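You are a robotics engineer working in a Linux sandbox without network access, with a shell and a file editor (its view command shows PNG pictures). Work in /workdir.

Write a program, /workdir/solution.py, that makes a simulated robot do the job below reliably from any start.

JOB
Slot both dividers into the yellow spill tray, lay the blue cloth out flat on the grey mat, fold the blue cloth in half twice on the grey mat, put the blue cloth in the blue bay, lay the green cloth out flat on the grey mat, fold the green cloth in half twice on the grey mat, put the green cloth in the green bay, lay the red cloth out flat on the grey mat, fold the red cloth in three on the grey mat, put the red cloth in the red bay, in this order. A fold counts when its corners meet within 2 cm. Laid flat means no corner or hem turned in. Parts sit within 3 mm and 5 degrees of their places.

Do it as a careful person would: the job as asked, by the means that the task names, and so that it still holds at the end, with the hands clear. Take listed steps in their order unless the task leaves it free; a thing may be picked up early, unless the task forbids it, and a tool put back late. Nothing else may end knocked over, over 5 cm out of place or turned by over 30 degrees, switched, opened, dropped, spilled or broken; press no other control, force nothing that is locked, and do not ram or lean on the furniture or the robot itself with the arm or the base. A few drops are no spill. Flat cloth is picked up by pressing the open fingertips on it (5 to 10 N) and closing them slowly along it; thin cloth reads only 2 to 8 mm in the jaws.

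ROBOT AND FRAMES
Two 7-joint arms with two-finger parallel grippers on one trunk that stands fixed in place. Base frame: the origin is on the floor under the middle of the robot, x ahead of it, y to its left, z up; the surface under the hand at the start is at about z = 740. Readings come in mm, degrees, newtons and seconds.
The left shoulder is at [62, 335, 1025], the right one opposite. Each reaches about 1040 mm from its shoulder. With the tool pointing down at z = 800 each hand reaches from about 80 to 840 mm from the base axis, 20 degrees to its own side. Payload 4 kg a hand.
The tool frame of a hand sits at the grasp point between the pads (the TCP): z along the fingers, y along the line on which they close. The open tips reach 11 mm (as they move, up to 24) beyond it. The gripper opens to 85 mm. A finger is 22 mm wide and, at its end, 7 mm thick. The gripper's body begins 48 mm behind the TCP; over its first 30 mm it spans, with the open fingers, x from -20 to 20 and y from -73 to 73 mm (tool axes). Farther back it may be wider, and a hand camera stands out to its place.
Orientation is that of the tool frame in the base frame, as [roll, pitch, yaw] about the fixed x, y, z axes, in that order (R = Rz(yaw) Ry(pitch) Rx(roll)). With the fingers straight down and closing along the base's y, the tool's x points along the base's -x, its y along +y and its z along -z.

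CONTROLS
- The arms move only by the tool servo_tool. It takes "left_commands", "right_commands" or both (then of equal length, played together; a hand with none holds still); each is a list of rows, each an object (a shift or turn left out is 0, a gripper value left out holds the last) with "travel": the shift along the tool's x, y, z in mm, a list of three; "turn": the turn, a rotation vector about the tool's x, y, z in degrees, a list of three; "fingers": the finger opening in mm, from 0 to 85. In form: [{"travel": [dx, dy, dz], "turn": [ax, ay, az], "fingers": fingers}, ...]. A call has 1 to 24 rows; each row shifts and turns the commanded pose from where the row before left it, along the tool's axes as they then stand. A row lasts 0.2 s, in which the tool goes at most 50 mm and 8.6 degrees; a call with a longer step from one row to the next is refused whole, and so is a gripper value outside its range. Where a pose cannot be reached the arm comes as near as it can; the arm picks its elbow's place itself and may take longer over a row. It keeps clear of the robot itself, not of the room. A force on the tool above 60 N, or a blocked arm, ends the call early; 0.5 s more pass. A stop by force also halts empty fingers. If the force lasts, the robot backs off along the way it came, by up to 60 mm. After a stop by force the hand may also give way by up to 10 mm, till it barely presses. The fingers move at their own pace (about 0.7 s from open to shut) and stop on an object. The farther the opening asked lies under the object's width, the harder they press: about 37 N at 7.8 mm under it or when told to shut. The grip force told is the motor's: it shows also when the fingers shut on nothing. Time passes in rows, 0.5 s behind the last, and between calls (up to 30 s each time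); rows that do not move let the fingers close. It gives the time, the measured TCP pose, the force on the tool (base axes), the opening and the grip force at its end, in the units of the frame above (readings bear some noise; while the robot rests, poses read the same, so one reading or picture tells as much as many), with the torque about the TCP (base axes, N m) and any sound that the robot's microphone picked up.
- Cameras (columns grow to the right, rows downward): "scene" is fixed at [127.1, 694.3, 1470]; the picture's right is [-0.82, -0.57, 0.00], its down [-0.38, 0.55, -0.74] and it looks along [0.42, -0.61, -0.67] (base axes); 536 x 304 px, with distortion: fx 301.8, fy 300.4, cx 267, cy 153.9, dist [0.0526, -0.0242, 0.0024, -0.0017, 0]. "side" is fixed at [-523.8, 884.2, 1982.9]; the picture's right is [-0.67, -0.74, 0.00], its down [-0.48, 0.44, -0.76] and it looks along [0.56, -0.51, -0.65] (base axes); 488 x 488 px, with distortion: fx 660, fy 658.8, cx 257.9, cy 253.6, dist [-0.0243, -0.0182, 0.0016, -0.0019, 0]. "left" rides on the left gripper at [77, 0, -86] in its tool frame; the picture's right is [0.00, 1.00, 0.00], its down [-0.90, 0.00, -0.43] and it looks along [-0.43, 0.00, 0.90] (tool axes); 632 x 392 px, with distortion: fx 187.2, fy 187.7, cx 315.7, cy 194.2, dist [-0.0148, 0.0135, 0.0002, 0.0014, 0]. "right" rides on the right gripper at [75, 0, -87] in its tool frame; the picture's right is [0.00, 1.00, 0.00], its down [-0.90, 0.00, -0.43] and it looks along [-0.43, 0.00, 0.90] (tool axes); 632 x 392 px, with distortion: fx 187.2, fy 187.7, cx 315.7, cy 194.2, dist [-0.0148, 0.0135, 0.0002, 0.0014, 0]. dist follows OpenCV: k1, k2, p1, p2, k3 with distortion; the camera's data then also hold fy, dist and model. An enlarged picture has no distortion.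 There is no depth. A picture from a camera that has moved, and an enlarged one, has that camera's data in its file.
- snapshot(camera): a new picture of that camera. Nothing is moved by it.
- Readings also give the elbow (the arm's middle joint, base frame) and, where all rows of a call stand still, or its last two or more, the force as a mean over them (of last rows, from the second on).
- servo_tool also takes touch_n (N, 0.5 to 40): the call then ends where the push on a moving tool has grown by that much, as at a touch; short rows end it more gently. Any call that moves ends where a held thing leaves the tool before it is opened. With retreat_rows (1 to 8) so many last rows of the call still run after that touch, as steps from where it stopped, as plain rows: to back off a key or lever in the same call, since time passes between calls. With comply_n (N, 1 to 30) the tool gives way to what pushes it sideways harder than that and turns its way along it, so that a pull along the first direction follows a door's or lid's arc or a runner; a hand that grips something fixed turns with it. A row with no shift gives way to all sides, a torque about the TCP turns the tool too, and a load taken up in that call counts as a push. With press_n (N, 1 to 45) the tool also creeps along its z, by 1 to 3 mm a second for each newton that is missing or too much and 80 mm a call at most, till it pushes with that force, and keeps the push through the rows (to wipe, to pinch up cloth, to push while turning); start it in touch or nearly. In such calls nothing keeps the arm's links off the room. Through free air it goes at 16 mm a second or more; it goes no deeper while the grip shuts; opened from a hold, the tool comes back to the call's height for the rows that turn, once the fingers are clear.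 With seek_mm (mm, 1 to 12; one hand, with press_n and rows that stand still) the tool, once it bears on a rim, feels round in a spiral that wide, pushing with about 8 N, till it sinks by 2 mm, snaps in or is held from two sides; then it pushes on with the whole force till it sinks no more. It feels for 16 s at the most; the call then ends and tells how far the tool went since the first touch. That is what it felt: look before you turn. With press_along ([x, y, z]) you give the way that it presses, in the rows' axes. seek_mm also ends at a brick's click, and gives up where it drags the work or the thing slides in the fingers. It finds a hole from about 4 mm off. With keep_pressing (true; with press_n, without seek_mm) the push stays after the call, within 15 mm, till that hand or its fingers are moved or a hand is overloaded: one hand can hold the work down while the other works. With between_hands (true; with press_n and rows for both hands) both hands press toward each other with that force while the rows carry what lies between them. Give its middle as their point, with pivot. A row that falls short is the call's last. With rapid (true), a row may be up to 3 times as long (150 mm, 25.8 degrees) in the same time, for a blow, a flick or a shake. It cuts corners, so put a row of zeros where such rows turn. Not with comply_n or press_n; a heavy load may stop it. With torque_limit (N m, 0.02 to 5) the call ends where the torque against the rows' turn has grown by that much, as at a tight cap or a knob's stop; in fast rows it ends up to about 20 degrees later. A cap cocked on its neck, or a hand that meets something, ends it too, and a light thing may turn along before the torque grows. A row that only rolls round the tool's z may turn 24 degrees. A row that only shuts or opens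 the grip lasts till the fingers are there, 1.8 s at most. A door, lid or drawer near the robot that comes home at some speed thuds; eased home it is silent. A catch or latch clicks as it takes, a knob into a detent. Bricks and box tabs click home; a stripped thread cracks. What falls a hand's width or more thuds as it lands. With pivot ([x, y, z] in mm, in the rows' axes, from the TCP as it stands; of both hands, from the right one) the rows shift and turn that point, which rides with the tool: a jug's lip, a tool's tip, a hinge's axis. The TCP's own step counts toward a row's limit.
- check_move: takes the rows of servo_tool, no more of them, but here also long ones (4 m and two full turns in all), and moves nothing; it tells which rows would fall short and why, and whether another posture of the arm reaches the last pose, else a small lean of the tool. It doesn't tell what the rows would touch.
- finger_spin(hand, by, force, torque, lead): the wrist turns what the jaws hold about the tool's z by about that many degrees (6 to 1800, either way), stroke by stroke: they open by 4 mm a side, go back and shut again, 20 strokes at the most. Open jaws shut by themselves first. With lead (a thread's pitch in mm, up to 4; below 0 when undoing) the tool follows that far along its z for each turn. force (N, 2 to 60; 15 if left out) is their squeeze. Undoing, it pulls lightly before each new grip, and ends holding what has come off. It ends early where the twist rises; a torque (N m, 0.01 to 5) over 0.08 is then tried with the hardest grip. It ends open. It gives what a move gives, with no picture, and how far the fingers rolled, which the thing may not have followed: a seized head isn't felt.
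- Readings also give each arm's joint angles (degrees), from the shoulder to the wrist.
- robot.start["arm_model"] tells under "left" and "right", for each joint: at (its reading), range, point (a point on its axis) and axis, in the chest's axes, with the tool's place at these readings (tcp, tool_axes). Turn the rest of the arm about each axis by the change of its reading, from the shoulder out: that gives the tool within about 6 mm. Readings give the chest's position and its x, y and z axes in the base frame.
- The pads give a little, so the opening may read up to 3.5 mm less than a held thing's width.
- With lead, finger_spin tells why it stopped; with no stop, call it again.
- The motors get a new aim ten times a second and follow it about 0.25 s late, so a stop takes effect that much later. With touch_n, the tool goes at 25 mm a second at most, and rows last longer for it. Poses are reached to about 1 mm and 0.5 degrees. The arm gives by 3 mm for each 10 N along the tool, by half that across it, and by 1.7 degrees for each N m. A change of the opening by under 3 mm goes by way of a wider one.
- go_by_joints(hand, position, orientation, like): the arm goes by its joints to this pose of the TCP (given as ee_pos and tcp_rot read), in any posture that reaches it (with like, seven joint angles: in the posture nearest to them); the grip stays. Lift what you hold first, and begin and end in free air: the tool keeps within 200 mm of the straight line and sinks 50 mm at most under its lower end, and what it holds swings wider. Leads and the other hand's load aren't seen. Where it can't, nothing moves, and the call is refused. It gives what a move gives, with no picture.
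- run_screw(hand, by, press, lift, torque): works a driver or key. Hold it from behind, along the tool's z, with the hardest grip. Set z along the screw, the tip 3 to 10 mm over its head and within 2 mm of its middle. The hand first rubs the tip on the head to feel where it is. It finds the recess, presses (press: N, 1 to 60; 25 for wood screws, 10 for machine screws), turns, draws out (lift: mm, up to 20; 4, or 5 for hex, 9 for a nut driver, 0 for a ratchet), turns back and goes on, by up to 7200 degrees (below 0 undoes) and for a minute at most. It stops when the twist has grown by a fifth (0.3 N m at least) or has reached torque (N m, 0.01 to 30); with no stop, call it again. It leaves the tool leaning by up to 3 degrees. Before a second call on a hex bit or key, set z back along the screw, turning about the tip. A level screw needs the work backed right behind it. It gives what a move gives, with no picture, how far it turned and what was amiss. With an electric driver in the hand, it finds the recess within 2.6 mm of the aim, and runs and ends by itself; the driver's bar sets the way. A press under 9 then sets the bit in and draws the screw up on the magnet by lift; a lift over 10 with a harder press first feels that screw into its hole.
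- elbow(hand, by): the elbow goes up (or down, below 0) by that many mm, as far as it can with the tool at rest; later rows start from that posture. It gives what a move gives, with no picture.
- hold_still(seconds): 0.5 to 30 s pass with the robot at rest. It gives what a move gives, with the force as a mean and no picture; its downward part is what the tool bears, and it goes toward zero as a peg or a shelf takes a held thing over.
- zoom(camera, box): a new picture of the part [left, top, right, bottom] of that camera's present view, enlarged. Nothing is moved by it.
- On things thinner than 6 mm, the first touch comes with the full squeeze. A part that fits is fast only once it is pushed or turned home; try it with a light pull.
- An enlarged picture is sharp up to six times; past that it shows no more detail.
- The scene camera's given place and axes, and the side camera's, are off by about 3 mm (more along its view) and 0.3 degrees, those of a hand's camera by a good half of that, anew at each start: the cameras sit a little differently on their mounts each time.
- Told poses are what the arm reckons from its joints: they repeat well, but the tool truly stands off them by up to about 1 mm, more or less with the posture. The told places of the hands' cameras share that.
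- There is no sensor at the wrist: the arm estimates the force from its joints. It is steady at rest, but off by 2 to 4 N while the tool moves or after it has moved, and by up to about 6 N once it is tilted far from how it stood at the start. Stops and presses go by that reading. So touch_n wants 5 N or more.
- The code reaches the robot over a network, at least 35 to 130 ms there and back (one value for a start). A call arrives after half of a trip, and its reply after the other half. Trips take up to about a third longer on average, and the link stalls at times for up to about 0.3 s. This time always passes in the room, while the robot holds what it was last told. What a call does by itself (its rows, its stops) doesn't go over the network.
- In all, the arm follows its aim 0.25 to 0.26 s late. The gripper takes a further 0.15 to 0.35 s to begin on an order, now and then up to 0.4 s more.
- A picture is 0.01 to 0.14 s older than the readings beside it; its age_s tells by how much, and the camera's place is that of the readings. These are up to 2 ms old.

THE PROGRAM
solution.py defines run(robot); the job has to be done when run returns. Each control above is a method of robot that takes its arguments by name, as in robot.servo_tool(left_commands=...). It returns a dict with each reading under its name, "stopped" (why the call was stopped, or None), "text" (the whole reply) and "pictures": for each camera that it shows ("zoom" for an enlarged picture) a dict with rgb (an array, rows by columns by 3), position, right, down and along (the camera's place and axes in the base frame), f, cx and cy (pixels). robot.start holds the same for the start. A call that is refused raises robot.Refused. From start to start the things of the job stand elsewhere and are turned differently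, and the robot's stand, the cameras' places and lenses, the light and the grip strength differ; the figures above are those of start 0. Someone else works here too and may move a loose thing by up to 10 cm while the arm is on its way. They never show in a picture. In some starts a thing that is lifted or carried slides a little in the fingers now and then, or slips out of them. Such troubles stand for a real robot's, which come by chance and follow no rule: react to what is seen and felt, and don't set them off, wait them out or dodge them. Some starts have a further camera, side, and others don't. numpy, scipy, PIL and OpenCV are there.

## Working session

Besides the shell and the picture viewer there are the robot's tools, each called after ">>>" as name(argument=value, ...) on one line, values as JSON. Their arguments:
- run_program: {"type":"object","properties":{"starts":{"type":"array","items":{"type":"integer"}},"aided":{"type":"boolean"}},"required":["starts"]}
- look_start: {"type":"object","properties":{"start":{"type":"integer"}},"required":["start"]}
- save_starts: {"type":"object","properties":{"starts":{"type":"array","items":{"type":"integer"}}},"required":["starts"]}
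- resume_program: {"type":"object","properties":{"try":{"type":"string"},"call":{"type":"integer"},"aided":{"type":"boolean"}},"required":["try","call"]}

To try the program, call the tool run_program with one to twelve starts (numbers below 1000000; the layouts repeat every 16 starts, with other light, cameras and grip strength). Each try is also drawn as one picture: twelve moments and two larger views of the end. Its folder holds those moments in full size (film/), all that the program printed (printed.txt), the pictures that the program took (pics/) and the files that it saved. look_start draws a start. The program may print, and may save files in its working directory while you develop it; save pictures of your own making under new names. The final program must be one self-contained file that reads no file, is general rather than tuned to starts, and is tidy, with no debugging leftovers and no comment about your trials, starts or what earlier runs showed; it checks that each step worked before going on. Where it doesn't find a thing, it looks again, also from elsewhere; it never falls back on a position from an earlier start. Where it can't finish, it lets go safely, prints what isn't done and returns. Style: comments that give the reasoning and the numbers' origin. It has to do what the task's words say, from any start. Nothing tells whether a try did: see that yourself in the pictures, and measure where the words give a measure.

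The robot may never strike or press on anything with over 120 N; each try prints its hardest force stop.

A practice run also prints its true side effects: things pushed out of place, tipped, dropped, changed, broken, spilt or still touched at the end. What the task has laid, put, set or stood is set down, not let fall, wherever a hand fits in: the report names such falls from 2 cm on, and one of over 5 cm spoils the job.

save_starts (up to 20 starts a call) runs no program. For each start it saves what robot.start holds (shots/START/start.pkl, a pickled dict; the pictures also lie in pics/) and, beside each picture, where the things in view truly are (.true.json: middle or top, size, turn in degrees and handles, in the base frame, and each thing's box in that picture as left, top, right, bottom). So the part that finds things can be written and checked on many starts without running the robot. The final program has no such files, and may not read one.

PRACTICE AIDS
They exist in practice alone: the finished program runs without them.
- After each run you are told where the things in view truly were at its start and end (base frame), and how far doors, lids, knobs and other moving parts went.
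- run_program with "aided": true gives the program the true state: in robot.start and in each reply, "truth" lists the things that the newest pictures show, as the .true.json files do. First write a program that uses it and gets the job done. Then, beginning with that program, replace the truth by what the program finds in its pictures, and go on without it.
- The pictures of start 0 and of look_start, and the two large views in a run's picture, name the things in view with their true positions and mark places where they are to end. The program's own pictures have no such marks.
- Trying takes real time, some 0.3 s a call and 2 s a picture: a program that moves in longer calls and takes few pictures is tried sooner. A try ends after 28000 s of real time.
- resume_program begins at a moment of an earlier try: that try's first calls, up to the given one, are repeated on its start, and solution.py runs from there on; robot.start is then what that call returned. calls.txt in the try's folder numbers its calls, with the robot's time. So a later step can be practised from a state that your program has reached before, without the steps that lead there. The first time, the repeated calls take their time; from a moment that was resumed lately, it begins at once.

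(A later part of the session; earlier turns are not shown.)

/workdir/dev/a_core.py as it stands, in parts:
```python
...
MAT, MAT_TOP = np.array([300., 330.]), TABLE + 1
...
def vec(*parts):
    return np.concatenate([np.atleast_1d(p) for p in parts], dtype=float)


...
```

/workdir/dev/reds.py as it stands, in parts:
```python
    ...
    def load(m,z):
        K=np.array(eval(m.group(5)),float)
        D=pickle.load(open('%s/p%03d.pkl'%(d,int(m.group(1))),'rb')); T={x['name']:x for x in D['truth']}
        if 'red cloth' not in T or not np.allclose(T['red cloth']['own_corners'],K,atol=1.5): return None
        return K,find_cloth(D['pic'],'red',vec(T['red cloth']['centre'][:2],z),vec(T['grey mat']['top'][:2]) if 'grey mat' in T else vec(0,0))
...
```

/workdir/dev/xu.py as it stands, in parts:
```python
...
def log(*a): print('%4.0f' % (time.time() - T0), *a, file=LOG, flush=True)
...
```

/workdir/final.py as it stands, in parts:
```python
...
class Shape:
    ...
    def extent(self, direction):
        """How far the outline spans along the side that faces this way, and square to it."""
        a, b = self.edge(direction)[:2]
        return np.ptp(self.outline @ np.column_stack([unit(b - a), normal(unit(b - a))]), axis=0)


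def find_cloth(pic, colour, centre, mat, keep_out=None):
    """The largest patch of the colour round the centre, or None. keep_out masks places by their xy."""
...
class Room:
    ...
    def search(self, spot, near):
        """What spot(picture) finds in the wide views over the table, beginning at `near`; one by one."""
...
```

```bash
cd /workdir/runs; for r in $(ls -d 0[3-5]*_* | cut -c1-3 | sort -u); do n=$(ls -d ${r}_* | wc -l); echo -n "$r n=$n: "; for d in ${r}_*; do [ -f $d/log.txt ] && grep -E "t=" $d/log.txt | tail -1 | awk '{gsub("t=","",$3); printf "%d/%d=%.1f ", $1,$3,$1/$3}'; done; echo; done 2>/dev/null | awk '{split($2,a,"="); if (a[2]+0>=5) print}' | cut -c1-260; cat ../dev/show.py | head -30; awk '/OP lay232/{f++} /#60[6-9] |#6[1-4][0-9] /' 059_start100/log.txt | cut -c1-330
```

```text
030 n=6: 532/266=2.0 211/116=1.8 239/160=1.5 364/214=1.7 214/132=1.6 94/68=1.4 
031 n=12: 214/134=1.6 214/136=1.6 121/75=1.6 206/130=1.6 241/143=1.7 222/141=1.6 211/136=1.5 214/140=1.5 225/144=1.6 220/133=1.6 220/136=1.6 70/53=1.3 
032 n=12: 1841/616=3.0 1655/617=2.7 1294/508=2.5 703/325=2.2 2225/796=2.8 2755/983=2.8 2251/770=2.9 2780/860=3.2 2909/1084=2.7 3978/1338=3.0 1934/646=3.0 816/395=2.1 
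033 n=12: 521/183=2.8 574/201=2.9 629/191=3.3 671/188=3.6 640/193=3.3 534/179=3.0 481/168=2.9 626/189=3.3 587/201=2.9 573/191=3.0 617/192=3.2 523/188=2.8 
034 n=12: 724/250=2.9 794/262=3.0 734/256=2.9 721/222=3.2 774/256=3.0 738/265=2.8 680/242=2.8 815/250=3.3 783/254=3.1 724/248=2.9 708/234=3.0 723/240=3.0 
041 n=12: 439/194=2.3 736/286=2.6 457/199=2.3 689/255=2.7 588/228=2.6 377/163=2.3 600/273=2.2 793/321=2.5 685/303=2.3 443/187=2.4 683/275=2.5 351/150=2.3 
042 n=12: 351/131=2.7 447/152=2.9 566/228=2.5 518/190=2.7 359/139=2.6 484/170=2.8 386/131=2.9 414/142=2.9 344/126=2.7 272/101=2.7 418/155=2.7 540/217=2.5 
043 n=12: 350/116=3.0 436/157=2.8 533/182=2.9 598/198=3.0 408/142=2.9 489/173=2.8 509/172=2.9 444/153=2.9 359/125=2.9 289/102=2.8 473/161=2.9 399/129=3.1 
045 n=12: 362/137=2.6 370/147=2.5 424/168=2.5 332/129=2.6 302/119=2.5 317/121=2.6 391/172=2.3 357/135=2.6 421/175=2.4 369/143=2.6 484/199=2.4 374/148=2.5 
046 n=12: 854/321=2.7 607/241=2.5 906/347=2.6 749/296=2.5 773/290=2.7 521/179=2.9 648/247=2.6 876/353=2.5 637/256=2.5 606/243=2.5 673/262=2.6 651/248=2.6 
047 n=12: 289/123=2.3 228/100=2.3 284/117=2.4 436/185=2.3 250/104=2.4 388/176=2.2 441/187=2.4 363/145=2.5 502/221=2.3 380/178=2.1 265/111=2.4 315/139=2.3 
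048 n=12: 1227/406=3.0 1141/413=2.8 1089/391=2.8 1105/400=2.8 1096/388=2.8 1011/376=2.7 1031/384=2.7 1127/389=2.9 954/346=2.8 980/346=2.8 823/294=2.8 1068/368=2.9 
049 n=12: 1672/686=2.4 1126/511=2.2 1377/564=2.4 1536/638=2.4 1174/527=2.2 1165/543=2.1 1186/541=2.2 1232/538=2.3 1576/672=2.3 1334/534=2.5 1574/678=2.3 1462/551=2.7 
053 n=12: 1959/636=3.1 2132/641=3.3 1938/629=3.1 1636/522=3.1 2032/621=3.3 1493/457=3.3 2070/598=3.5 2231/632=3.5 2121/619=3.4 2176/612=3.6 2133/691=3.1 2125/650=3.3 
import sys,pickle,glob,os; sys.path.insert(0,'/workdir/dev')
from a_core import *
# usage: show.py cols size files...   (map view: far = up, left = left)
cols,size=int(sys.argv[1]),int(sys.argv[2]); ims=[]
for f in sys.argv[3:]:
    D=pickle.load(open(f,'rb')); p=D['pic']
    if os.environ.get('RAW'):
        im=p['rgb'][...,::-1].copy()
        if p['down'][2]>.7: im=im[::-1,::-1].copy()
        im=cv2.resize(im,(size,size*392//632),interpolation=cv2.INTER_AREA)
    else:
        H,W=p['rgb'].shape[:2]
        ray=p['along']+p['right']*(W/2-p['cx'])/p['f']+p['down']*(H/2-p['cy'])/p['f']
        t=(741-p['position'][2])/ray[2]; c=p['position']+t*ray; half=float(os.environ.get('HALF',0)) or abs(t)*H/p['f']/2*1.05
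        pl=Plan(p,c[:2]-half,c[:2]+half,742,2*half/size)
        im=np.ascontiguousarray((pl.rgb*pl.seen[...,None])[:size,:size].transpose(1,0,2)[::-1,::-1,::-1])
        for t in D.get('truth') or []:
            if 'own_corners' in t:
                for k,X in enumerate(np.array(t['own_corners'],float)):
                    X=p['position']+(X-p['position'])*(742-p['position'][2])/(X[2]-p['position'][2])
                    u=pl.to_px(X); q=(int(size-1-u[1]),int(size-1-u[0]))
                    cv2.circle(im,q,6,(0,255,255),1); cv2.putText(im,str(k),(q[0]+6,q[1]-6),0,.45,(0,255,255),1)
    s=f.split('/')[-2].split('_')[-1][5:]+':'+f.split('/')[-1][1:-4]+' '+str(D.get('tag',''))
    cv2.putText(im,s,(3,14),0,0.45,(0,0,0),3);cv2.putText(im,s,(3,14),0,0.45,(255,255,255),1)
    ims.append(im)
H=max(i.shape[0] for i in ims);W=max(i.shape[1] for i in ims)
m=np.zeros(((len(ims)+cols-1)//cols*H,cols*W,3),np.uint8)
for k,i in enumerate(ims): m[k//cols*H:k//cols*H+i.shape[0],k%cols*W:k%cols*W+i.shape[1]]=i
cv2.imwrite('/tmp/m.png',m)
3787 #606 t=1254.9 elbow {'hand': 'left', 'by': 22.205397721033933} L p=[ 341.9  110.6 1051.2] F=[-1.1 -0.5  1.9] gap=39.9 q=[  8  10 -35  97   6  75 -44] !! left hand out of reach, approached as far as the arm can: row 1
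3788 #607 zoom left lay195
3798 #608 t=1261.3   L p=[249.8  41.9 835.8] F=[-3.2  1.2  1.9] gap=38.3 q=[ 42  26 -27 125  36  35 -92] R p=[459.5  10.3 836.5] F=[1.1 0.9 2.5] gap=38.3 q=[ 12  53 -47  81  32  63 106] 
3801 #609 t=1263.2 elbow {'hand': 'right', 'by': 69.16754633031064} R p=[459.8  10.  836.4] F=[2.8 0.  1.9] gap=38.3 q=[ 27  45 -16  82   5  58 126] !! right hand out of reach, approached as far as the arm can: row 1
3803 #610 t=1264.1   L p=[250.1  43.1 767.8] F=[-2.8  0.9  1.4] gap=38.3 q=[  52   35  -15  128   48   23 -106] R p=[459.3  10.9 767.6] F=[ 0.1 -0.7  1.7] gap=38.3 q=[ 28  51 -15  85   5  49 127] 
3813 #611 t=1266.3  {'press_n': 7.0} L p=[250.3  42.9 766.1] F=[-4.2  2.   6. ] gap=38.9 q=[  53   35  -14  128   49   22 -106] R p=[458.4  10.9 765.8] F=[-0.4 -1.2  7.4] gap=38.9 q=[ 28  51 -15  85   6  49 127] 
3820 #612 t=1267.7  {'press_n': 7.0} L p=[250.7  46.8 767.6] F=[-0.8  5.   8.4] gap=2.3 q=[  52   35  -15  128   48   23 -105] R p=[459.5  13.3 767.5] F=[3.1 1.8 6.9] gap=2.3 q=[ 28  51 -15  85   6  48 127] 
3830 #613 t=1269.1   L p=[247.8  40.8 872. ] F=[-5.3  0.7  3.6] gap=0.0 q=[ 40  21 -30 123  30  40 -86] R p=[459.7  10.3 873.4] F=[0.8 0.2 5.4] gap=2.3 q=[ 26  42 -18  80   4  62 126] !! stopped in row 5 (left hand): the held thing left the tool; the commanded pose is now the measured one
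3843 #614 t=1271.6   L p=[ 205.3  150.1 1065.6] F=[-3.   1.1  1.4] gap=0.0 q=[ 32 -17 -16 116  -2  72  -3] R p=[ 346.1    0.7 1064.5] F=[0.4 0.5 2.7] gap=0.0 q=[ 33  17 -14  84  -4  77  86] !! stopped in row 8 (right hand): the held thing left the tool; the commanded pose is now the measured one
3848 #615 t=1273.6   L p=[ 188.7  236.3 1079.5] F=[-2.1  0.8  1.4] gap=0.0 q=[ 46 -28  11 120   0  81  54] R p=[ 188.4   23.5 1078.5] F=[ 2.8  1.1 -0.2] gap=0.0 q=[ 52   4 -19  97   1  71  20] 
3854 #616 t=1277.5  {'touch_n': 6} L p=[ 188.4  304.6 1080.2] F=[-1.4  0.1 -0.9] gap=0.0 q=[ 46 -34  21 120   5  86  63] R p=[ 189.4  -44.7 1077.6] F=[1.9 1.1 0.5] gap=0.0 q=[ 47  -5 -15 106  -3  71  29] 
3862 #617 t=1281.8   L p=[472.2 337.4 771.9] F=[-0.7  0.   0.6] gap=0.0 q=[144 -44 142 116  35  30  66] R p=[471.   -5.3 771.8] F=[ 0.6 -0.2 -0.1] gap=0.0 q=[30 45 -7 97 -1 32 56] 
3864 #618 t=1283.1   L p=[472.1 337.5 772. ] F=[-0.5  0.4  1.7] gap=26.1 q=[144 -44 142 116  35  30  66] R p=[470.8  -5.2 771.9] F=[ 1.2  0.3 -0.5] gap=26.1 q=[30 45 -7 97 -1 32 56] 
3867 #619 t=1284.3   L p=[490.3 336.6 770.7] F=[-1.9  1.4  1.3] gap=26.1 q=[145 -45 143 112  34  32  68] R p=[490.5  -4.3 770.9] F=[-0.5  0.9  1.2] gap=26.1 q=[29 47 -7 93 -1 35 56] 
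3869 #620 t=1285.6   L p=[490.  336.6 771.3] F=[-1.8  1.4  2.5] gap=0.0 q=[145 -45 143 112  34  32  68] R p=[490.9  -4.  771.1] F=[ 1.7 -0.2  1.4] gap=0.0 q=[29 47 -7 93 -1 35 56] 
3871 #621 t=1286.7   L p=[496.8 337.6 772.1] F=[-1.5  1.5  0.9] gap=0.0 q=[149 -53 142  94  27  57  73] R p=[496.6  -3.7 772.2] F=[2.6 1.7 3.3] gap=0.0 q=[ 23  54 -12  76  -4  57  61] 
3873 #622 t=1287.9   L p=[496.8 337.6 772. ] F=[-0.5  1.8  0.5] gap=13.9 q=[149 -53 142  94  27  57  73] R p=[496.6  -3.5 772.1] F=[1.7 1.4 3.2] gap=13.9 q=[ 23  54 -12  76  -4  57  61] 
3874 #623 t=1288.8   L p=[504.  341.3 798.8] F=[-1.7  1.9  1.9] gap=13.9 q=[149 -51 141  92  25  61  74] R p=[502.5  -7.7 799.4] F=[0.6 0.2 0. ] gap=13.9 q=[ 23  52 -11  75  -5  60  62] 
3876 #624 t=1290.0   L p=[503.3 341.7 858.6] F=[-2.3  0.9  0.7] gap=39.9 q=[147 -46 138  90  22  68  76] R p=[502.6  -7.9 859.9] F=[2.1 2.2 1.8] gap=39.9 q=[ 23  48 -12  72  -5  68  60] 
3880 #625 t=1293.0   L p=[ 341.4  110.3 1053.2] F=[-2.2 -0.3  1.2] gap=39.9 q=[176  -8 136  99   6  75 -42] R p=[ 420.5 -270.4  958.8] F=[ 1.7  0.7 -0.9] gap=39.9 q=[ 22  13  16 109  -4  58  -4] 
3881 #626 t=1293.9 elbow {'hand': 'left', 'by': 20.0} L p=[ 341.5  110.4 1052.9] F=[-1.3  1.   1.9] gap=39.9 q=[176  -9 136  99   6  76 -41] 
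3891 #627 t=1300.7 go_by_joints {'hand': 'left'} L p=[ 341.9  110.1 1051.5] F=[-2.4  0.9  3.5] gap=39.9 q=[ 41   7   4  98  -1  75 -37] 
3892 #628 zoom left lay232
3896 #629 t=1303.2   L p=[336.4 167.2 836.2] F=[-1.9 -0.6  1.9] gap=41.9 q=[ 33  22   4 127  -2  31 -28] R p=[ 420.8 -270.1  960.8] F=[ 0.8 -0.6 -0.6] gap=39.9 q=[ 22  13  16 109  -4  59  -4] 
3899 #630 t=1304.2   L p=[335.8 167.9 766.2] F=[-0.9  2.4  1.7] gap=41.9 q=[ 32  33   2 130  -4  17 -25] 
3909 #631 t=1306.3  {'press_n': 7.0} L p=[336.6 168.1 764.7] F=[-2.3 -0.4  7.4] gap=42.2 q=[ 31  33   2 130  -4  16 -25] 
3935 #632 t=1311.9  {'press_n': 7.0} L p=[336.9 167.1 767. ] F=[-1.4  1.7  7.1] gap=3.6 q=[ 32  33   2 130  -4  16 -26] 
3949 #633 t=1314.1   L p=[357.3 259.6 996.1] F=[-0.9 -0.8  0.4] gap=0.0 q=[ 22   3  10 114  -1  64 -11] !! stopped in row 9 (left hand): the held thing left the tool; the commanded pose is now the measured one
3960 #634 t=1319.4   L p=[400.5  10.  773.8] F=[-1.7  0.5  2.7] gap=0.0 q=[ 47  42   7 102  -8  36 -36] 
3963 #635 t=1321.5   L p=[400.5  10.  773.8] F=[-1.6  0.7  2.8] gap=36.0 q=[ 47  42   7 102  -8  36 -36] 
3964 #636 t=1322.4   L p=[400.4   9.3 801.9] F=[-1.1  0.3 -0.8] gap=36.0 q=[ 48  39   7 101  -7  40 -37] 
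3966 #637 t=1323.6   L p=[400.1  10.  861.7] F=[-1.5  0.3  0.1] gap=39.9 q=[ 48  33   8  98  -6  49 -38] 
3969 #638 t=1325.3   L p=[ 342.2  170.5 1051.5] F=[-0.9 -0.4  1.1] gap=39.9 q=[ 40   2  11 103  -1  74 -28] R p=[ 420.6 -270.1  959.6] F=[ 0.9 -1.5  1.7] gap=39.9 q=[ 22  14  16 108  -4  59  -4] 
3970 #639 zoom left single
3978 #640 t=1330.5   L p=[374.8 251.3 836.8] F=[-0.1  1.1  0.7] gap=41.9 q=[ 24  23  13 126  -8  33  14] R p=[260.1  41.8 835.4] F=[0.7 0.6 0.2] gap=41.9 q=[ 47  34 -22 108  19  42  65] 
3981 #641 t=1331.6   L p=[377.5 249.9 766.7] F=[-1.7  0.1  3. ] gap=41.9 q=[ 19  33   7 129 -13  18  19] R p=[259.   40.6 766. ] F=[ 1.5 -1.   0.7] gap=41.9 q=[ 49  41 -18 111  23  31  62] 
3992 #642 t=1333.8  {'press_n': 7.0} L p=[377.4 249.2 766. ] F=[-2.1  1.3  7.6] gap=42.9 q=[ 19  34   6 129 -13  17  19] R p=[259.8  41.6 763.6] F=[ 2.5 -0.8  7.5] gap=42.2 q=[ 49  41 -18 111  23  30  61] 
4003 #643 t=1335.3  {'press_n': 7.0} L p=[377.7 247.9 768.2] F=[-2.2 -2.6  5. ] gap=2.3 q=[ 19  33   7 129 -13  18  19] R p=[260.5  42.7 766.5] F=[1.7 0.1 9.4] gap=3.3 q=[ 49  41 -18 111  23  31  62] 
4015 #644 t=1337.0   L p=[366.7 252.6 912.1] F=[-2.  -1.2  1.6] gap=2.3 q=[ 26  12  14 121  -4  47   9] R p=[254.4  40.5 925.1] F=[-2.1  0.4  2.7] gap=0.0 q=[ 41  25 -29 102  13  56  71] !! stopped in row 6 (right hand): the held thing left the tool; the commanded pose is now the measured one
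4026 #645 t=1338.9   L p=[206.5 271.1 991.4] F=[-0.7  0.3  1.4] gap=2.3 q=[ 28 -19   5 132   2  67 -34] R p=[207.9  29.9 992.9] F=[ 2.4 -0.1  0.9] gap=0.0 q=[ 39  18 -38  99  13  67  92] 
4045 #646 t=1342.5  {'touch_n': 6} L p=[206.1 320.4 990.8] F=[-0.5 -2.3 -1.5] gap=2.3 q=[ 26 -22  14 133   5  68 -24] R p=[208.7 -23.2 992.5] F=[ 1.6 -0.2 -0.3] gap=0.0 q=[ 31  11 -39 107   8  64 100] !! stopped in row 15 (left hand): the force on the tool changed by as much as was asked; the commanded pose now lies on the row's
4061 #647 t=1345.0   L p=[452.9 318.1 770. ] F=[-4.2 -2.4  4. ] gap=2.3 q=[ 12  38  14 117 -18  28   6] R p=[453.6 -17.9 769.1] F=[ 0.7 -0.1  0.9] gap=0.0 q=[ 22  49 -26  93  28  44 113] 
4069 #648 t=1346.8   L p=[452.9 318.2 769.9] F=[-0.6  1.2  1.3] gap=37.0 q=[ 12  38  14 116 -18  29   6] R p=[453.2 -18.  769.5] F=[ 0.7 -1.6  2.1] gap=36.0 q=[ 22  49 -26  94  28  44 112] 
4073 #649 t=1347.8   L p=[453.5 318.8 799.2] F=[-2.2  0.1  0.6] gap=36.3 q=[ 13  34  16 116 -16  32   5] R p=[453.5 -17.7 797.7] F=[ 0.8 -0.3  0.1] gap=36.0 q=[ 22  46 -28  93  27  48 114] 
```

```bash
cd /workdir; ls runs/059_start100/p*.pkl | awk -F'/p' '{n=$2+0; if (n>600) print n}' | sort -n | tr '\n' ' '; python3 - <<'E'
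import pickle,glob,re,numpy as np,cv2
fs=sorted((int(re.findall(r'p(\d+)\.pkl',f)[0]),f) for f in glob.glob('runs/059_start100/p*.pkl'))
fs=[(n,f) for n,f in fs if n>600]
ims=[]
for n,f in fs:
    p=pickle.load(open(f,'rb'))['pic']
    if p['rgb'].shape[:2]==(392,632): continue
    # rectify
    xs=np.linspace(560,120,330); ys=np.linspace(380,-130,380)
    P=np.stack(list(np.meshgrid(xs,ys,indexing='ij'))+[np.full((330,380),742.)],-1)-np.array(p['position'])
    u=p['cx']+p['f']*(P@np.array(p['right']))/(P@np.array(p['along'])); v=p['cy']+p['f']*(P@np.array(p['down']))/(P@np.array(p['along']))
    im=cv2.remap(np.ascontiguousarray(p['rgb']),u.astype('f'),v.astype('f'),1)
    cv2.putText(im,str(n),(5,20),0,0.7,(255,255,0),2); ims.append(im)
print(len(ims))
ims=ims[:14]+ims[-6:]
cv2.imwrite('/tmp/m.png',np.vstack([np.hstack(ims[i:i+5]) for i in range(0,20,5)])[...,::-1])
E
```

```text
607 628 639 652 675 676 677 689 700 714 732 733 734 736 754 769 780 792 806 817 834 851 870 883 903 916 927 938 952 964 965 966 976 989 1002 1021 1031 1043 1065 1084 1102 1103 1104 1114 1127 1145 1158 1176 1177 1178 1190 1207 1220 1231 1242 1243 1244 1246 1258 1272 1285 49
```

View /tmp/m.png

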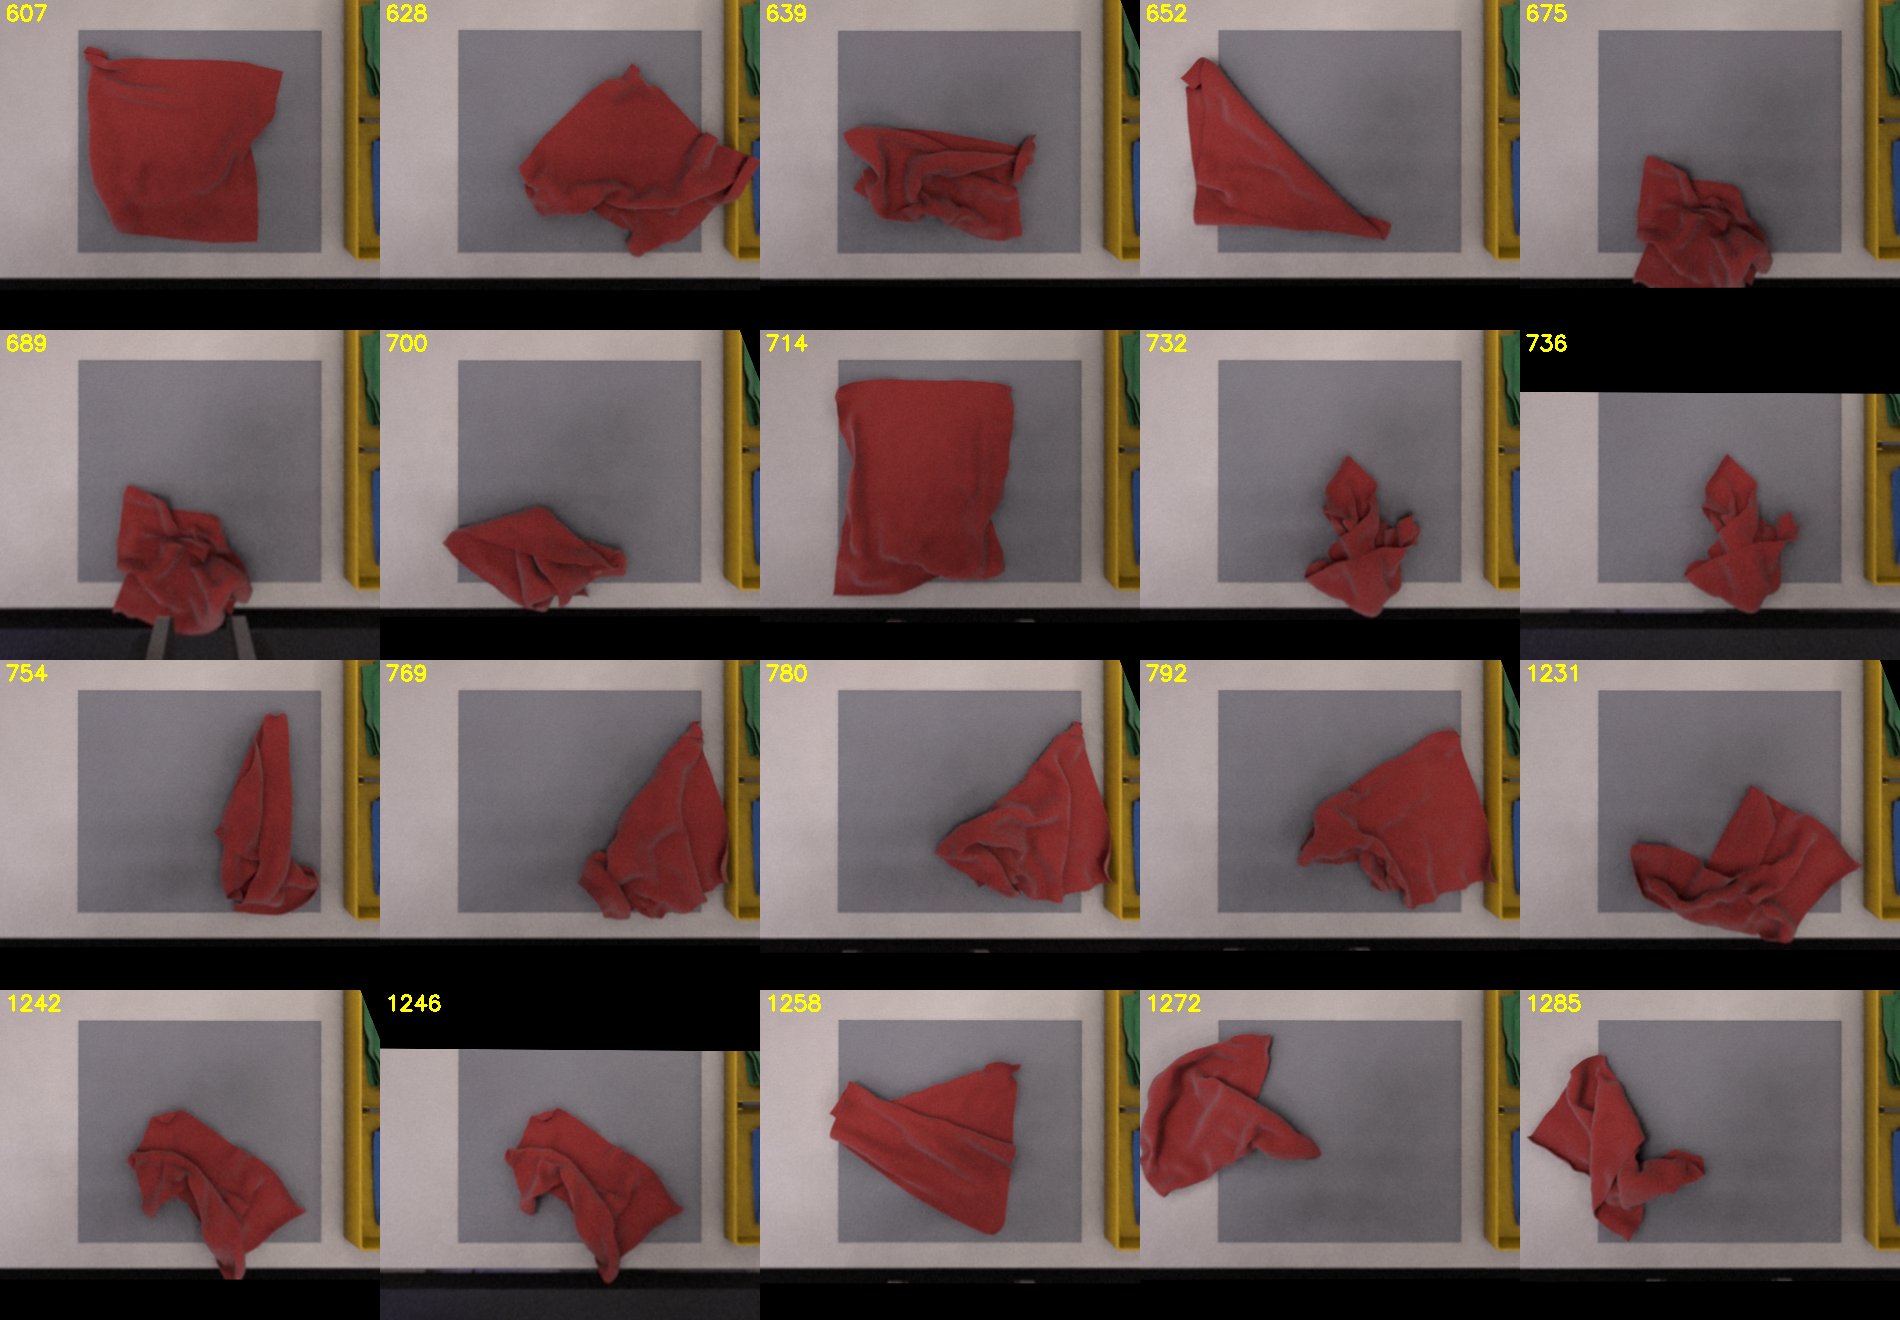

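```bash
cd /workdir; python3 - <<'E'
import glob,re,collections
c=collections.Counter()
for f in sorted(glob.glob('runs/0[345]*/log.txt')):
    ops=re.split(r'\n[^\n]* OP ',open(f).read())
    s=''
    for o in ops:
        if 'PINCH [' not in o: continue
        s+= 'X' if 'held thing left' in o.split('PINCH [')[-1] else '.'
    for m in re.findall('X+',s): c[len(m)]+=1
    c['n']+=len(s)
    if 'XX' in s: print(f,s)
print(c)
E
cat > /tmp/q8.py <<'E'
import re,pickle
exec(open('/workdir/final.py').read())
np.set_printoptions(precision=1,suppress=True)
for st in (100,101,102,103):
    d='/workdir/runs/059_start%d/'%st; col=None
    for l in open(d+'log.txt'):
        if ' ROOM ' in l: mat=np.array([float(x) for x in re.findall(r'-?[\d.]+',l.split('ROOM')[1])[:2]])
        if 'OP begin' in l: col=l.split()[-1]
        m=re.search(r'#(\d+) zoom (\w+)',l)
        if m: n=int(m[1]); cam=m[2]
        if 'SEEN' in l: at=np.array([int(x) for x in re.findall(r'-?\d+',l.split('at')[1])])
        if 'CHECK' in l:
            s=''
            if cam=='left':
                p=pickle.load(open(d+'p%03d.pkl'%n,'rb'))['pic']
                sh=find_cloth(p,col,vec(mat+at,MAT_TOP+6),mat)
                s=(sh.extent(X),sh.extent(-X),sh.extent(-Y))
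            print(st,col,n,cam,l[11:].strip(),s)
E
python3 /tmp/q8.py; grep -n "def extent" -A8 dev/b_cloth_see.py; grep -n "def follow" -A28 dev/a_core.py
```

```text
runs/042_start10/log.txt XXXX.X.
runs/042_start4/log.txt ..XX
runs/042_start7/log.txt XX.
runs/053_start73/log.txt .XXXXXXXXXXXXXXXXXX
runs/059_start100/log.txt .................X.............XXXXX.XXXXXXXXXXXXXXXXXXXXXXXXXXXXXXXX.XXX
Counter({'n': 1099, 1: 33, 2: 2, 4: 1, 18: 1, 5: 1, 32: 1, 3: 1})
100 blue 134 left False [133.3 127.8] fill 0.96 rough 0.20 curl 0.03 [2. 4. 3. 3.] (array([129.9, 131.4]), array([130.9, 131.7]), array([132.8, 127.4]))
100 blue 207 left False [143.6 148.3] fill 0.85 rough 0.16 curl 0.16 [12. 14. 27.  1.] (array([150.3, 137.3]), array([149.5, 136.7]), array([138.1, 149. ]))
100 blue 450 left True [133.5 128.4] fill 0.96 rough 0.04 curl 0.16 [2. 4. 3. 9.] (array([129.5, 131.6]), array([128.3, 131.6]), array([134.5, 128.9]))
100 blue 461 right True [127.5 123.6] fill 0.90 rough 0.04 curl 0.12 [1. 1. 2. 8.] 
100 green 558 left True [140.6 130.6] fill 0.89 rough 0.05 curl 0.07 [2. 2. 8. 1.] (array([129.9, 132.5]), array([129.9, 132.5]), array([135.4, 128.3]))
100 green 569 right True [135.2 131.3] fill 0.84 rough 0.04 curl 0.21 [ 3.  0.  2. 10.] 
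101 blue 137 left True [135.9 127.1] fill 0.95 rough 0.07 curl 0.06 [3. 3. 8. 1.] (array([131.2, 133.1]), array([130.5, 133.1]), array([137.7, 127.6]))
101 blue 148 right True [131.9 129.7] fill 0.92 rough 0.04 curl 0.09 [3. 3. 2. 2.] 
101 green 251 left True [131.4 129.1] fill 0.96 rough 0.03 curl 0.04 [2. 3. 2. 4.] (array([130.9, 130. ]), array([130.8, 130. ]), array([136.4, 130.4]))
101 green 269 right True [130.4 127.7] fill 0.90 rough 0.04 curl 0.08 [5. 4. 1. 5.] 
101 red 363 left True [260.5 102.6] fill 0.95 rough 0.05 curl 0.05 [5. 5. 4. 2.] (array([103.2, 260.5]), array([103.1, 261. ]), array([260.5, 102.2]))
101 red 382 right True [257.  101.5] fill 0.87 rough 0.07 curl 0.09 [1. 2. 1. 6.] 
102 blue 183 left False [131.9 121.5] fill 0.93 rough 0.15 curl 0.17 [3. 1. 7. 2.] (array([121.1, 131.2]), array([121., 131.]), array([136.9, 123.2]))
102 blue 302 left True [134.7 128.4] fill 0.92 rough 0.03 curl 0.03 [0. 1. 1. 3.] (array([128.1, 129.5]), array([127.4, 129.8]), array([131. , 126.6]))
102 blue 313 right True [127.5 131.2] fill 0.85 rough 0.05 curl 0.03 [2. 1. 5. 5.] 
102 green 422 left False [131.2 132.4] fill 0.96 rough 0.04 curl 0.04 [1. 2. 3. 2.] (array([134.3, 131. ]), array([133.3, 130.6]), array([132.5, 130.9]))
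102 green 523 left False [148.9 134.3] fill 0.79 rough 0.18 curl 0.18 [ 1.  1. 14.  0.] (array([134.7, 135.8]), array([129.1, 138.5]), array([137.1, 129.8]))
102 green 620 left False [134.1 125.5] fill 0.89 rough 0.25 curl 0.27 [4. 2. 4. 3.] (array([125. , 132.1]), array([125., 132.]), array([139. , 125.9]))
102 green 842 left True [136.5 129.2] fill 0.94 rough 0.04 curl 0.09 [ 3.  3.  1. 10.] (array([133.2, 132.4]), array([131.5, 132.5]), array([138.5, 129.6]))
102 green 853 right False [137.1 125.7] fill 0.89 rough 0.08 curl 0.15 [ 2.  2.  4. 13.] 
102 green 980 left False [133.1 131.8] fill 0.94 rough 0.21 curl 0.05 [5. 2. 4. 9.] (array([131.4, 132.7]), array([131.3, 132.3]), array([132.8, 131.5]))
102 green 1064 left False [139.2 132.2] fill 0.90 rough 0.06 curl 0.07 [ 1.  0.  3. 19.] (array([134.5, 140.9]), array([131. , 141.9]), array([141.4, 130.7]))
102 green 1183 left True [130.7 128.4] fill 0.96 rough 0.04 curl 0.03 [7. 2. 5. 5.] (array([128.1, 130.5]), array([128.3, 130.9]), array([133.8, 129.9]))
102 green 1196 right True [133.8 125.9] fill 0.88 rough 0.04 curl 0.04 [8. 3. 1. 8.] 
102 red 1287 left False [273.5 144.9] fill 0.75 rough 0.14 curl 0.16 [ 3. 14.  4. 13.] (array([159. , 267.3]), array([211.1, 267.1]), array([277.1, 173.1]))
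102 red 1481 left False [269.6 127.7] fill 0.76 rough 0.06 curl 0.06 [ 0.  1. 10.  3.] (array([134.5, 275. ]), array([122.9, 267.5]), array([274.6, 127.3]))
102 red 1772 left True [263.5  99.5] fill 0.95 rough 0.05 curl 0.06 [5. 3. 0. 2.] (array([105.4, 261. ]), array([111.6, 263. ]), array([261.4, 101.2]))
102 red 1787 right True [256.5  97.8] fill 0.87 rough 0.04 curl 0.06 [3. 0. 1. 6.] 
103 blue 140 left True [134.8 129.4] fill 0.93 rough 0.08 curl 0.09 [ 1.  2.  2. 13.] (array([126.9, 132. ]), array([128. , 134.2]), array([132.1, 126.8]))
103 blue 151 right True [131.4 122.5] fill 0.88 rough 0.05 curl 0.18 [1. 3. 9. 2.] 
103 green 323 left True [131.5 134.1] fill 0.94 rough 0.05 curl 0.04 [2. 1. 5. 8.] (array([132.7, 131.2]), array([132.7, 131.2]), array([134.5, 132.1]))
103 green 334 right False [134.6 129.9] fill 0.88 rough 0.05 curl 0.07 [ 1.  1. 10. 14.] 
103 green 541 left False [150.4 140.7] fill 0.75 rough 0.12 curl 0.06 [ 1.  2.  2. 13.] (array([134.5, 130.8]), array([136.3, 130.3]), array([130.9, 134.3]))
103 green 713 left True [133.9 132.1] fill 0.93 rough 0.08 curl 0.14 [2. 2. 2. 7.] (array([131.2, 132.4]), array([132.3, 131.4]), array([132.6, 131.1]))
103 green 727 right True [129.2 131.1] fill 0.89 rough 0.06 curl 0.08 [1. 3. 5. 8.] 
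103 red 831 left True [262.4 100.8] fill 0.96 rough 0.06 curl 0.09 [4. 4. 0. 2.] (array([104.5, 260. ]), array([104.1, 261.6]), array([259.8,  99.5]))
103 red 844 left True [261.   98.1] fill 0.94 rough 0.06 curl 0.09 [2. 2. 2. 5.] (array([ 98.4, 258.5]), array([106.6, 261. ]), array([259.2,  97.1]))
103 red 858 right True [252.  106.6] fill 0.81 rough 0.04 curl 0.06 [1. 0. 1. 7.] 
179:    def extent(self, direction):
180-        """How far the outline spans along the side that faces this way, and square to it."""
181-        a, b = self.edge(direction)[:2]
182-        return np.ptp(self.outline @ np.column_stack([unit(b - a), normal(unit(b - a))]), axis=0)
183-
184-
185-def find_cloth(pic, colour, centre, mat, keep_out=None):
186-    """The largest patch of the colour round the centre, or None. keep_out masks places by their xy."""
187-    plan = Plan(pic, centre[:2] - 300, centre[:2] + 300, centre[2], 0.5)
282:    def follow(self, ways, step):
283-        """Like move, but after a stop the hands go on from the leg on which they stand.
284-        Returns where they stood if something held an arm back, or None."""
285-        blocked = None
286-        for _ in range(3):
287-            hand = next(iter(ways))
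288-            points = np.array([self.pos(hand)] + [pos for pos, _ in ways[hand]])
289-            stopped = self.move(ways, step)
290-            if not stopped or 'arm on' in stopped:
291-                break
292-            if 'blocked' in stopped:
293-                blocked = blocked or [self.pos(h) for h in ways]
294-            detours = (np.linalg.norm(points[:-1] - self.pos(hand), axis=1) + np.linalg.norm(points[1:] - self.pos(hand), axis=1)
295-                       - np.linalg.norm(np.diff(points, axis=0), axis=1))
296-            ways = {h: way[int(detours.argmin()):] for h, way in ways.items()}
297-        return blocked
298-
299-    def play(self, rows, **options):
300-        for first in range(0, len(next(iter(rows.values()))), 24):
301-            self.call('servo_tool', **{h + '_commands': r[first:first + 24] for h, r in rows.items()}, **options)
302-            if self.reply['stopped']:
303-                return self.reply['stopped']
304-        return None
305-
306-    def set_fingers(self, hands, *openings, **options):
307-        return self.play({h: [{'fingers': float(w)} for w in openings] for h in hands}, **options)
308-
309-    def camera(self, hand, pos=None, rot=None):
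310-        """The hand camera's data with the tool at the given pose, or as it stands."""
```

```bash
cd /workdir; sed -n 262,297p dev/d_cloth.py; tail -32 runs/059_start100/log.txt | cut -c1-200 | grep -E "OP|SEEN|!!"; sed -n 1,30p dev/a_core.py
```

```text
    def drag_out(self, grip):
        """Lift the cloth by a corner till it hangs free, and trail it across the mat."""
        x, choices, in_tray = np.clip(self.mat[0], 400, 450), [], self.room.over_tray(grip.point)
        # Over the tray the left arm would meet the parked right one.
        for turned, (hand, side) in itertools.product((0, 30, -30, 60, -60), (('right', -1), ('left', 1))[:1 if in_tray else 2]):
            grip_ = pleat(grip.point, along(heading(grip.inward) + turned), z=grip.z)
            swing = wrap(90 - heading(grip_.inward), 180)
            path = ((330, norm(self.size)), (30, 90), (-100, 8)) if side > 0 else ((-150, norm(self.size) + 10), (90, 100), (220, 8))
            track = [(grip.point, 350 if in_tray else 150, 0)] + [(vec(x, self.mat[1] + y), z, swing) for y, z in path]
            choices.append((abs(turned) / 2 + 40 * (side < 0), {hand: (grip_, track)}, -side * Y))
        plan = self.plan(choices)
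        if plan and self.pinch(plan[0]):
            self.carry(plan[0], 45)
            self.withdraw(plan[0], 36)
            self.place, self.ahead, self.crosswise = self.mat + 60 * Y, plan[1], False
        return plan is not None

    def stretch(self, jobs, most):
        """Move the hands apart till the cloth is taut between them. Returns their spacing."""
        rig = self.rig
        a, b = ((rig.pos(h) + TIP * rig.rot(h)[:, 2])[:2] for h in jobs)
        out = dict(zip(jobs, (unit(a - b), unit(b - a))))
        # The force reads up to 4 N off while the arm moves.
        rig.move({h: (rig.pos(h) + vec(out[h], 0) * (most - norm(a - b)) / 2, None) for h in jobs}, step=4, touch_n=6)
        a, b = ((rig.pos(h) + TIP * rig.rot(h)[:, 2])[:2] for h in jobs)
        return norm(a - b) - 8

    def lay(self, grips, spacing, hem):
        """Lift the cloth by two grips, the first at a corner and the second some `spacing` mm away along the
        cloth, and trail it onto the mat. `hem` is the length of the hem if they are at its ends and it lies straight.
        The cloth is turned over by this, so that the pinched hem ends on top."""
        choices, chord = [], grips[1].point - grips[0].point
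        inward = normal(unit(chord)) * (1 if normal(chord) @ (grips[0].inward + grips[1].inward) > 0 else -1)
        crosswise = spacing > self.size.max()
        for (ahead, cost), order, turns in itertools.product(((X, 0), (-X, 8), (-Y, -4)), (HANDS, HANDS[::-1]), (0, 1)):
8174 SEEN 0.31 [143 222 127 178] [4 5 7 1] at [-22 148]
8174 OP lay232
8215 #1290 t=2648.7   L p=[328.6 327.5 984.5] F=[-1.1  2.1  1.8] gap=0.0 q=[ 22  -1  31 120  -8  62 -57] R p=[227.  194.1 984.8] F=[1.2 1.1 4.6] gap=9.2 q=[ 66  36 -14  68  10  77 -10] !! stopped in r
8222 #1291 t=2649.9   L p=[ 294.9  303.5 1050.4] F=[-0.7  1.4  1.6] gap=0.0 q=[ 24 -11  24 115  -4  74 -74] R p=[ 213.2  155.7 1050.9] F=[-1.8 -3.2  4.1] gap=0.0 q=[ 64  28 -16  69   9  83  -5] !! sto
"""Slots two dividers into a spill tray, then lays out, folds and stows three cloths.

All places come from the hands' cameras. Lengths are in mm and angles in degrees, in the base frame.
Each move of a cloth is followed by a look at its outline, and whatever has gone wrong, the cloth
is laid out flat again and folded anew before the next one is begun.
"""
import contextlib
import itertools
import math

import numpy as np
import cv2
from scipy import ndimage, optimize
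from scipy.spatial.transform import Rotation

HANDS = ('left', 'right')
X, Y, UP = np.array([1., 0.]), np.array([0., 1.]), np.array([0., 0., 1.])

# The sizes of the things: the mat and the tray along x and y, a divider's thickness and height, the cloths' sides.
TABLE = 740.
MAT, MAT_TOP = np.array([300., 330.]), TABLE + 1
TRAY, FLOOR, RIM = np.array([346., 308.]), TABLE + 4, TABLE + 34
THICK, HIGH = 4., 40.
CLOTHS = {'blue': (260, 260), 'green': (260, 260), 'red': (260, 300)}
TIP = 24.  # The shut fingertips end this far beyond the TCP.


class Trouble(Exception):
    """A step has failed; the text tells which."""
```

View /workdir/runs/059_start100/film.png

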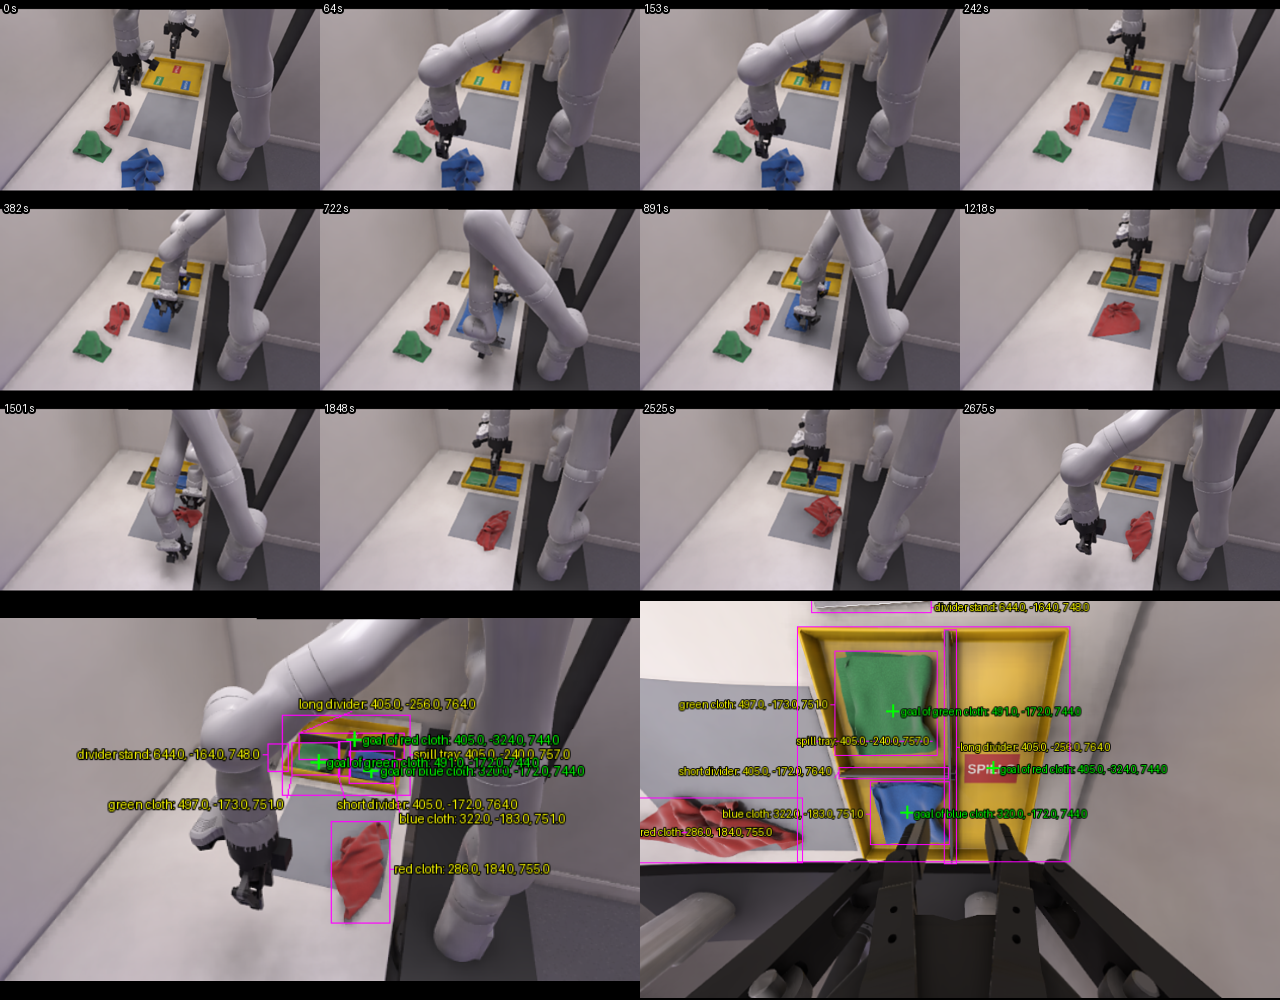

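```bash
cd /workdir; cat /tmp/q7.py; timeout 100 python3 /tmp/q7.py 2>&1 | tail -75 | cut -c1-170
```

```text
import sys; sys.argv=['x']
exec(open('/workdir/dev/reds.py').read().split("if __name__")[0])
exec(open('/workdir/dev/quart.py').read().split("if __name__")[0])
exec(''.join(open('/workdir/dev/%s.py'%n).read() for n in 'c_room d_cloth'.split()))
class R: 
    tray=vec(0,0,0); labels={c:vec(0,0) for c in CLOTHS}
    def in_tray(s,o): return s.mat
def mk(col,s):
    r=R(); r.mat=s.centre; return Cloth(None,r,col)
for r in reds():
    c=mk('red',r['r1'][1]); c.ahead=r['sg']*Y; o=[r['name'],c.third_is_in(r['r1'][1]),55+np.median(r['r1'][1].end_details(c.ahead,(8,28),(55,125)),axis=1).argmin(1)]
    c=mk('red',r['r2'][1]); c.ahead=r['sg']*Y; o+=[c.is_folded(r['r2'][1])]
    if r['bay']: c=mk('red',r['bay'][1]); c.ahead=r['sg']*Y; o+=[c.is_stowed(r['bay'][1])]
    print(*o)
C=cases(['045','046','047','048','049','053'])
for bay in (False,True):
    print([(int(c['d']),int(mk(c['col'],c['s']).is_stowed(c['s']) if bay else mk(c['col'],c['s']).is_folded(c['s']))) for c in sorted([c for c in C if c['bay']==bay],key=lambda c:c['d'])])
046:11 False [97 76] False
/046:2 False [95 83] True
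/046:5 False [89 80] True True
048:13 True [93 95] True False
048:15 True [97 99] True False
048:17 True [100  99] False
048:19 False [96 86] False True
048:21 True [100  95] True False
048:23 True [97 96] True True
049:32 True [96 96] True False
049:33 True [99 98] True True
049:34 True [98 99] False
049:35 True [101  98] True False
049:36 False [84 99] False False
049:38 True [99 97] True False
049:42 True [97 99] True False
049:43 True [97 96] True False
049:43 False [82 96] True True
053:50 True [95 97] True True
053:52 True [120  97] False False
[(5, 1), (6, 1), (8, 1), (8, 1), (10, 1), (10, 1), (10, 0), (11, 1), (12, 1), (12, 1), (12, 1), (13, 1), (13, 1), (13, 1), (13, 1), (14, 0), (14, 1), (15, 1), (15, 1), (1
[(8, 1), (10, 1), (12, 1), (12, 1), (13, 1), (13, 1), (13, 1), (13, 1), (13, 1), (13, 1), (13, 1), (15, 1), (16, 1), (16, 1), (17, 1), (17, 0), (18, 0), (18, 1), (19, 0),
```

```bash
cd /workdir; python3 - <<'E'
import pickle,glob,numpy as np,cv2
ims=[]
for s in range(16):
    st=pickle.load(open('shots/%d/start.pkl'%s,'rb'))
    if 'side' not in st['pictures'] or len(ims)>2: continue
    p=st['pictures']['side']
    xs=np.linspace(1300,0,520); ys=np.linspace(1000,-400,560)
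    P=np.stack(list(np.meshgrid(xs,ys,indexing='ij'))+[np.full((520,560),740.)],-1)-np.array(p['position'])
    u=p['cx']+p['f']*(P@np.array(p['right']))/(P@np.array(p['along'])); v=p['cy']+p['f']*(P@np.array(p['down']))/(P@np.array(p['along']))
    im=cv2.remap(np.ascontiguousarray(p['rgb']),u.astype('f'),v.astype('f'),1)
    for y in range(0,1000,200): cv2.line(im,(int((1000-y)/2.5),0),(int((1000-y)/2.5),520),(255,0,0),1); cv2.putText(im,str(y),(int((1000-y)/2.5),40),0,0.5,(255,0,0),1)
    cv2.putText(im,str(s),(5,20),0,0.7,(255,255,0),2); ims.append(im)
cv2.imwrite('/tmp/m.png',np.hstack(ims)[...,::-1])
E
```

```text
(no output)
```

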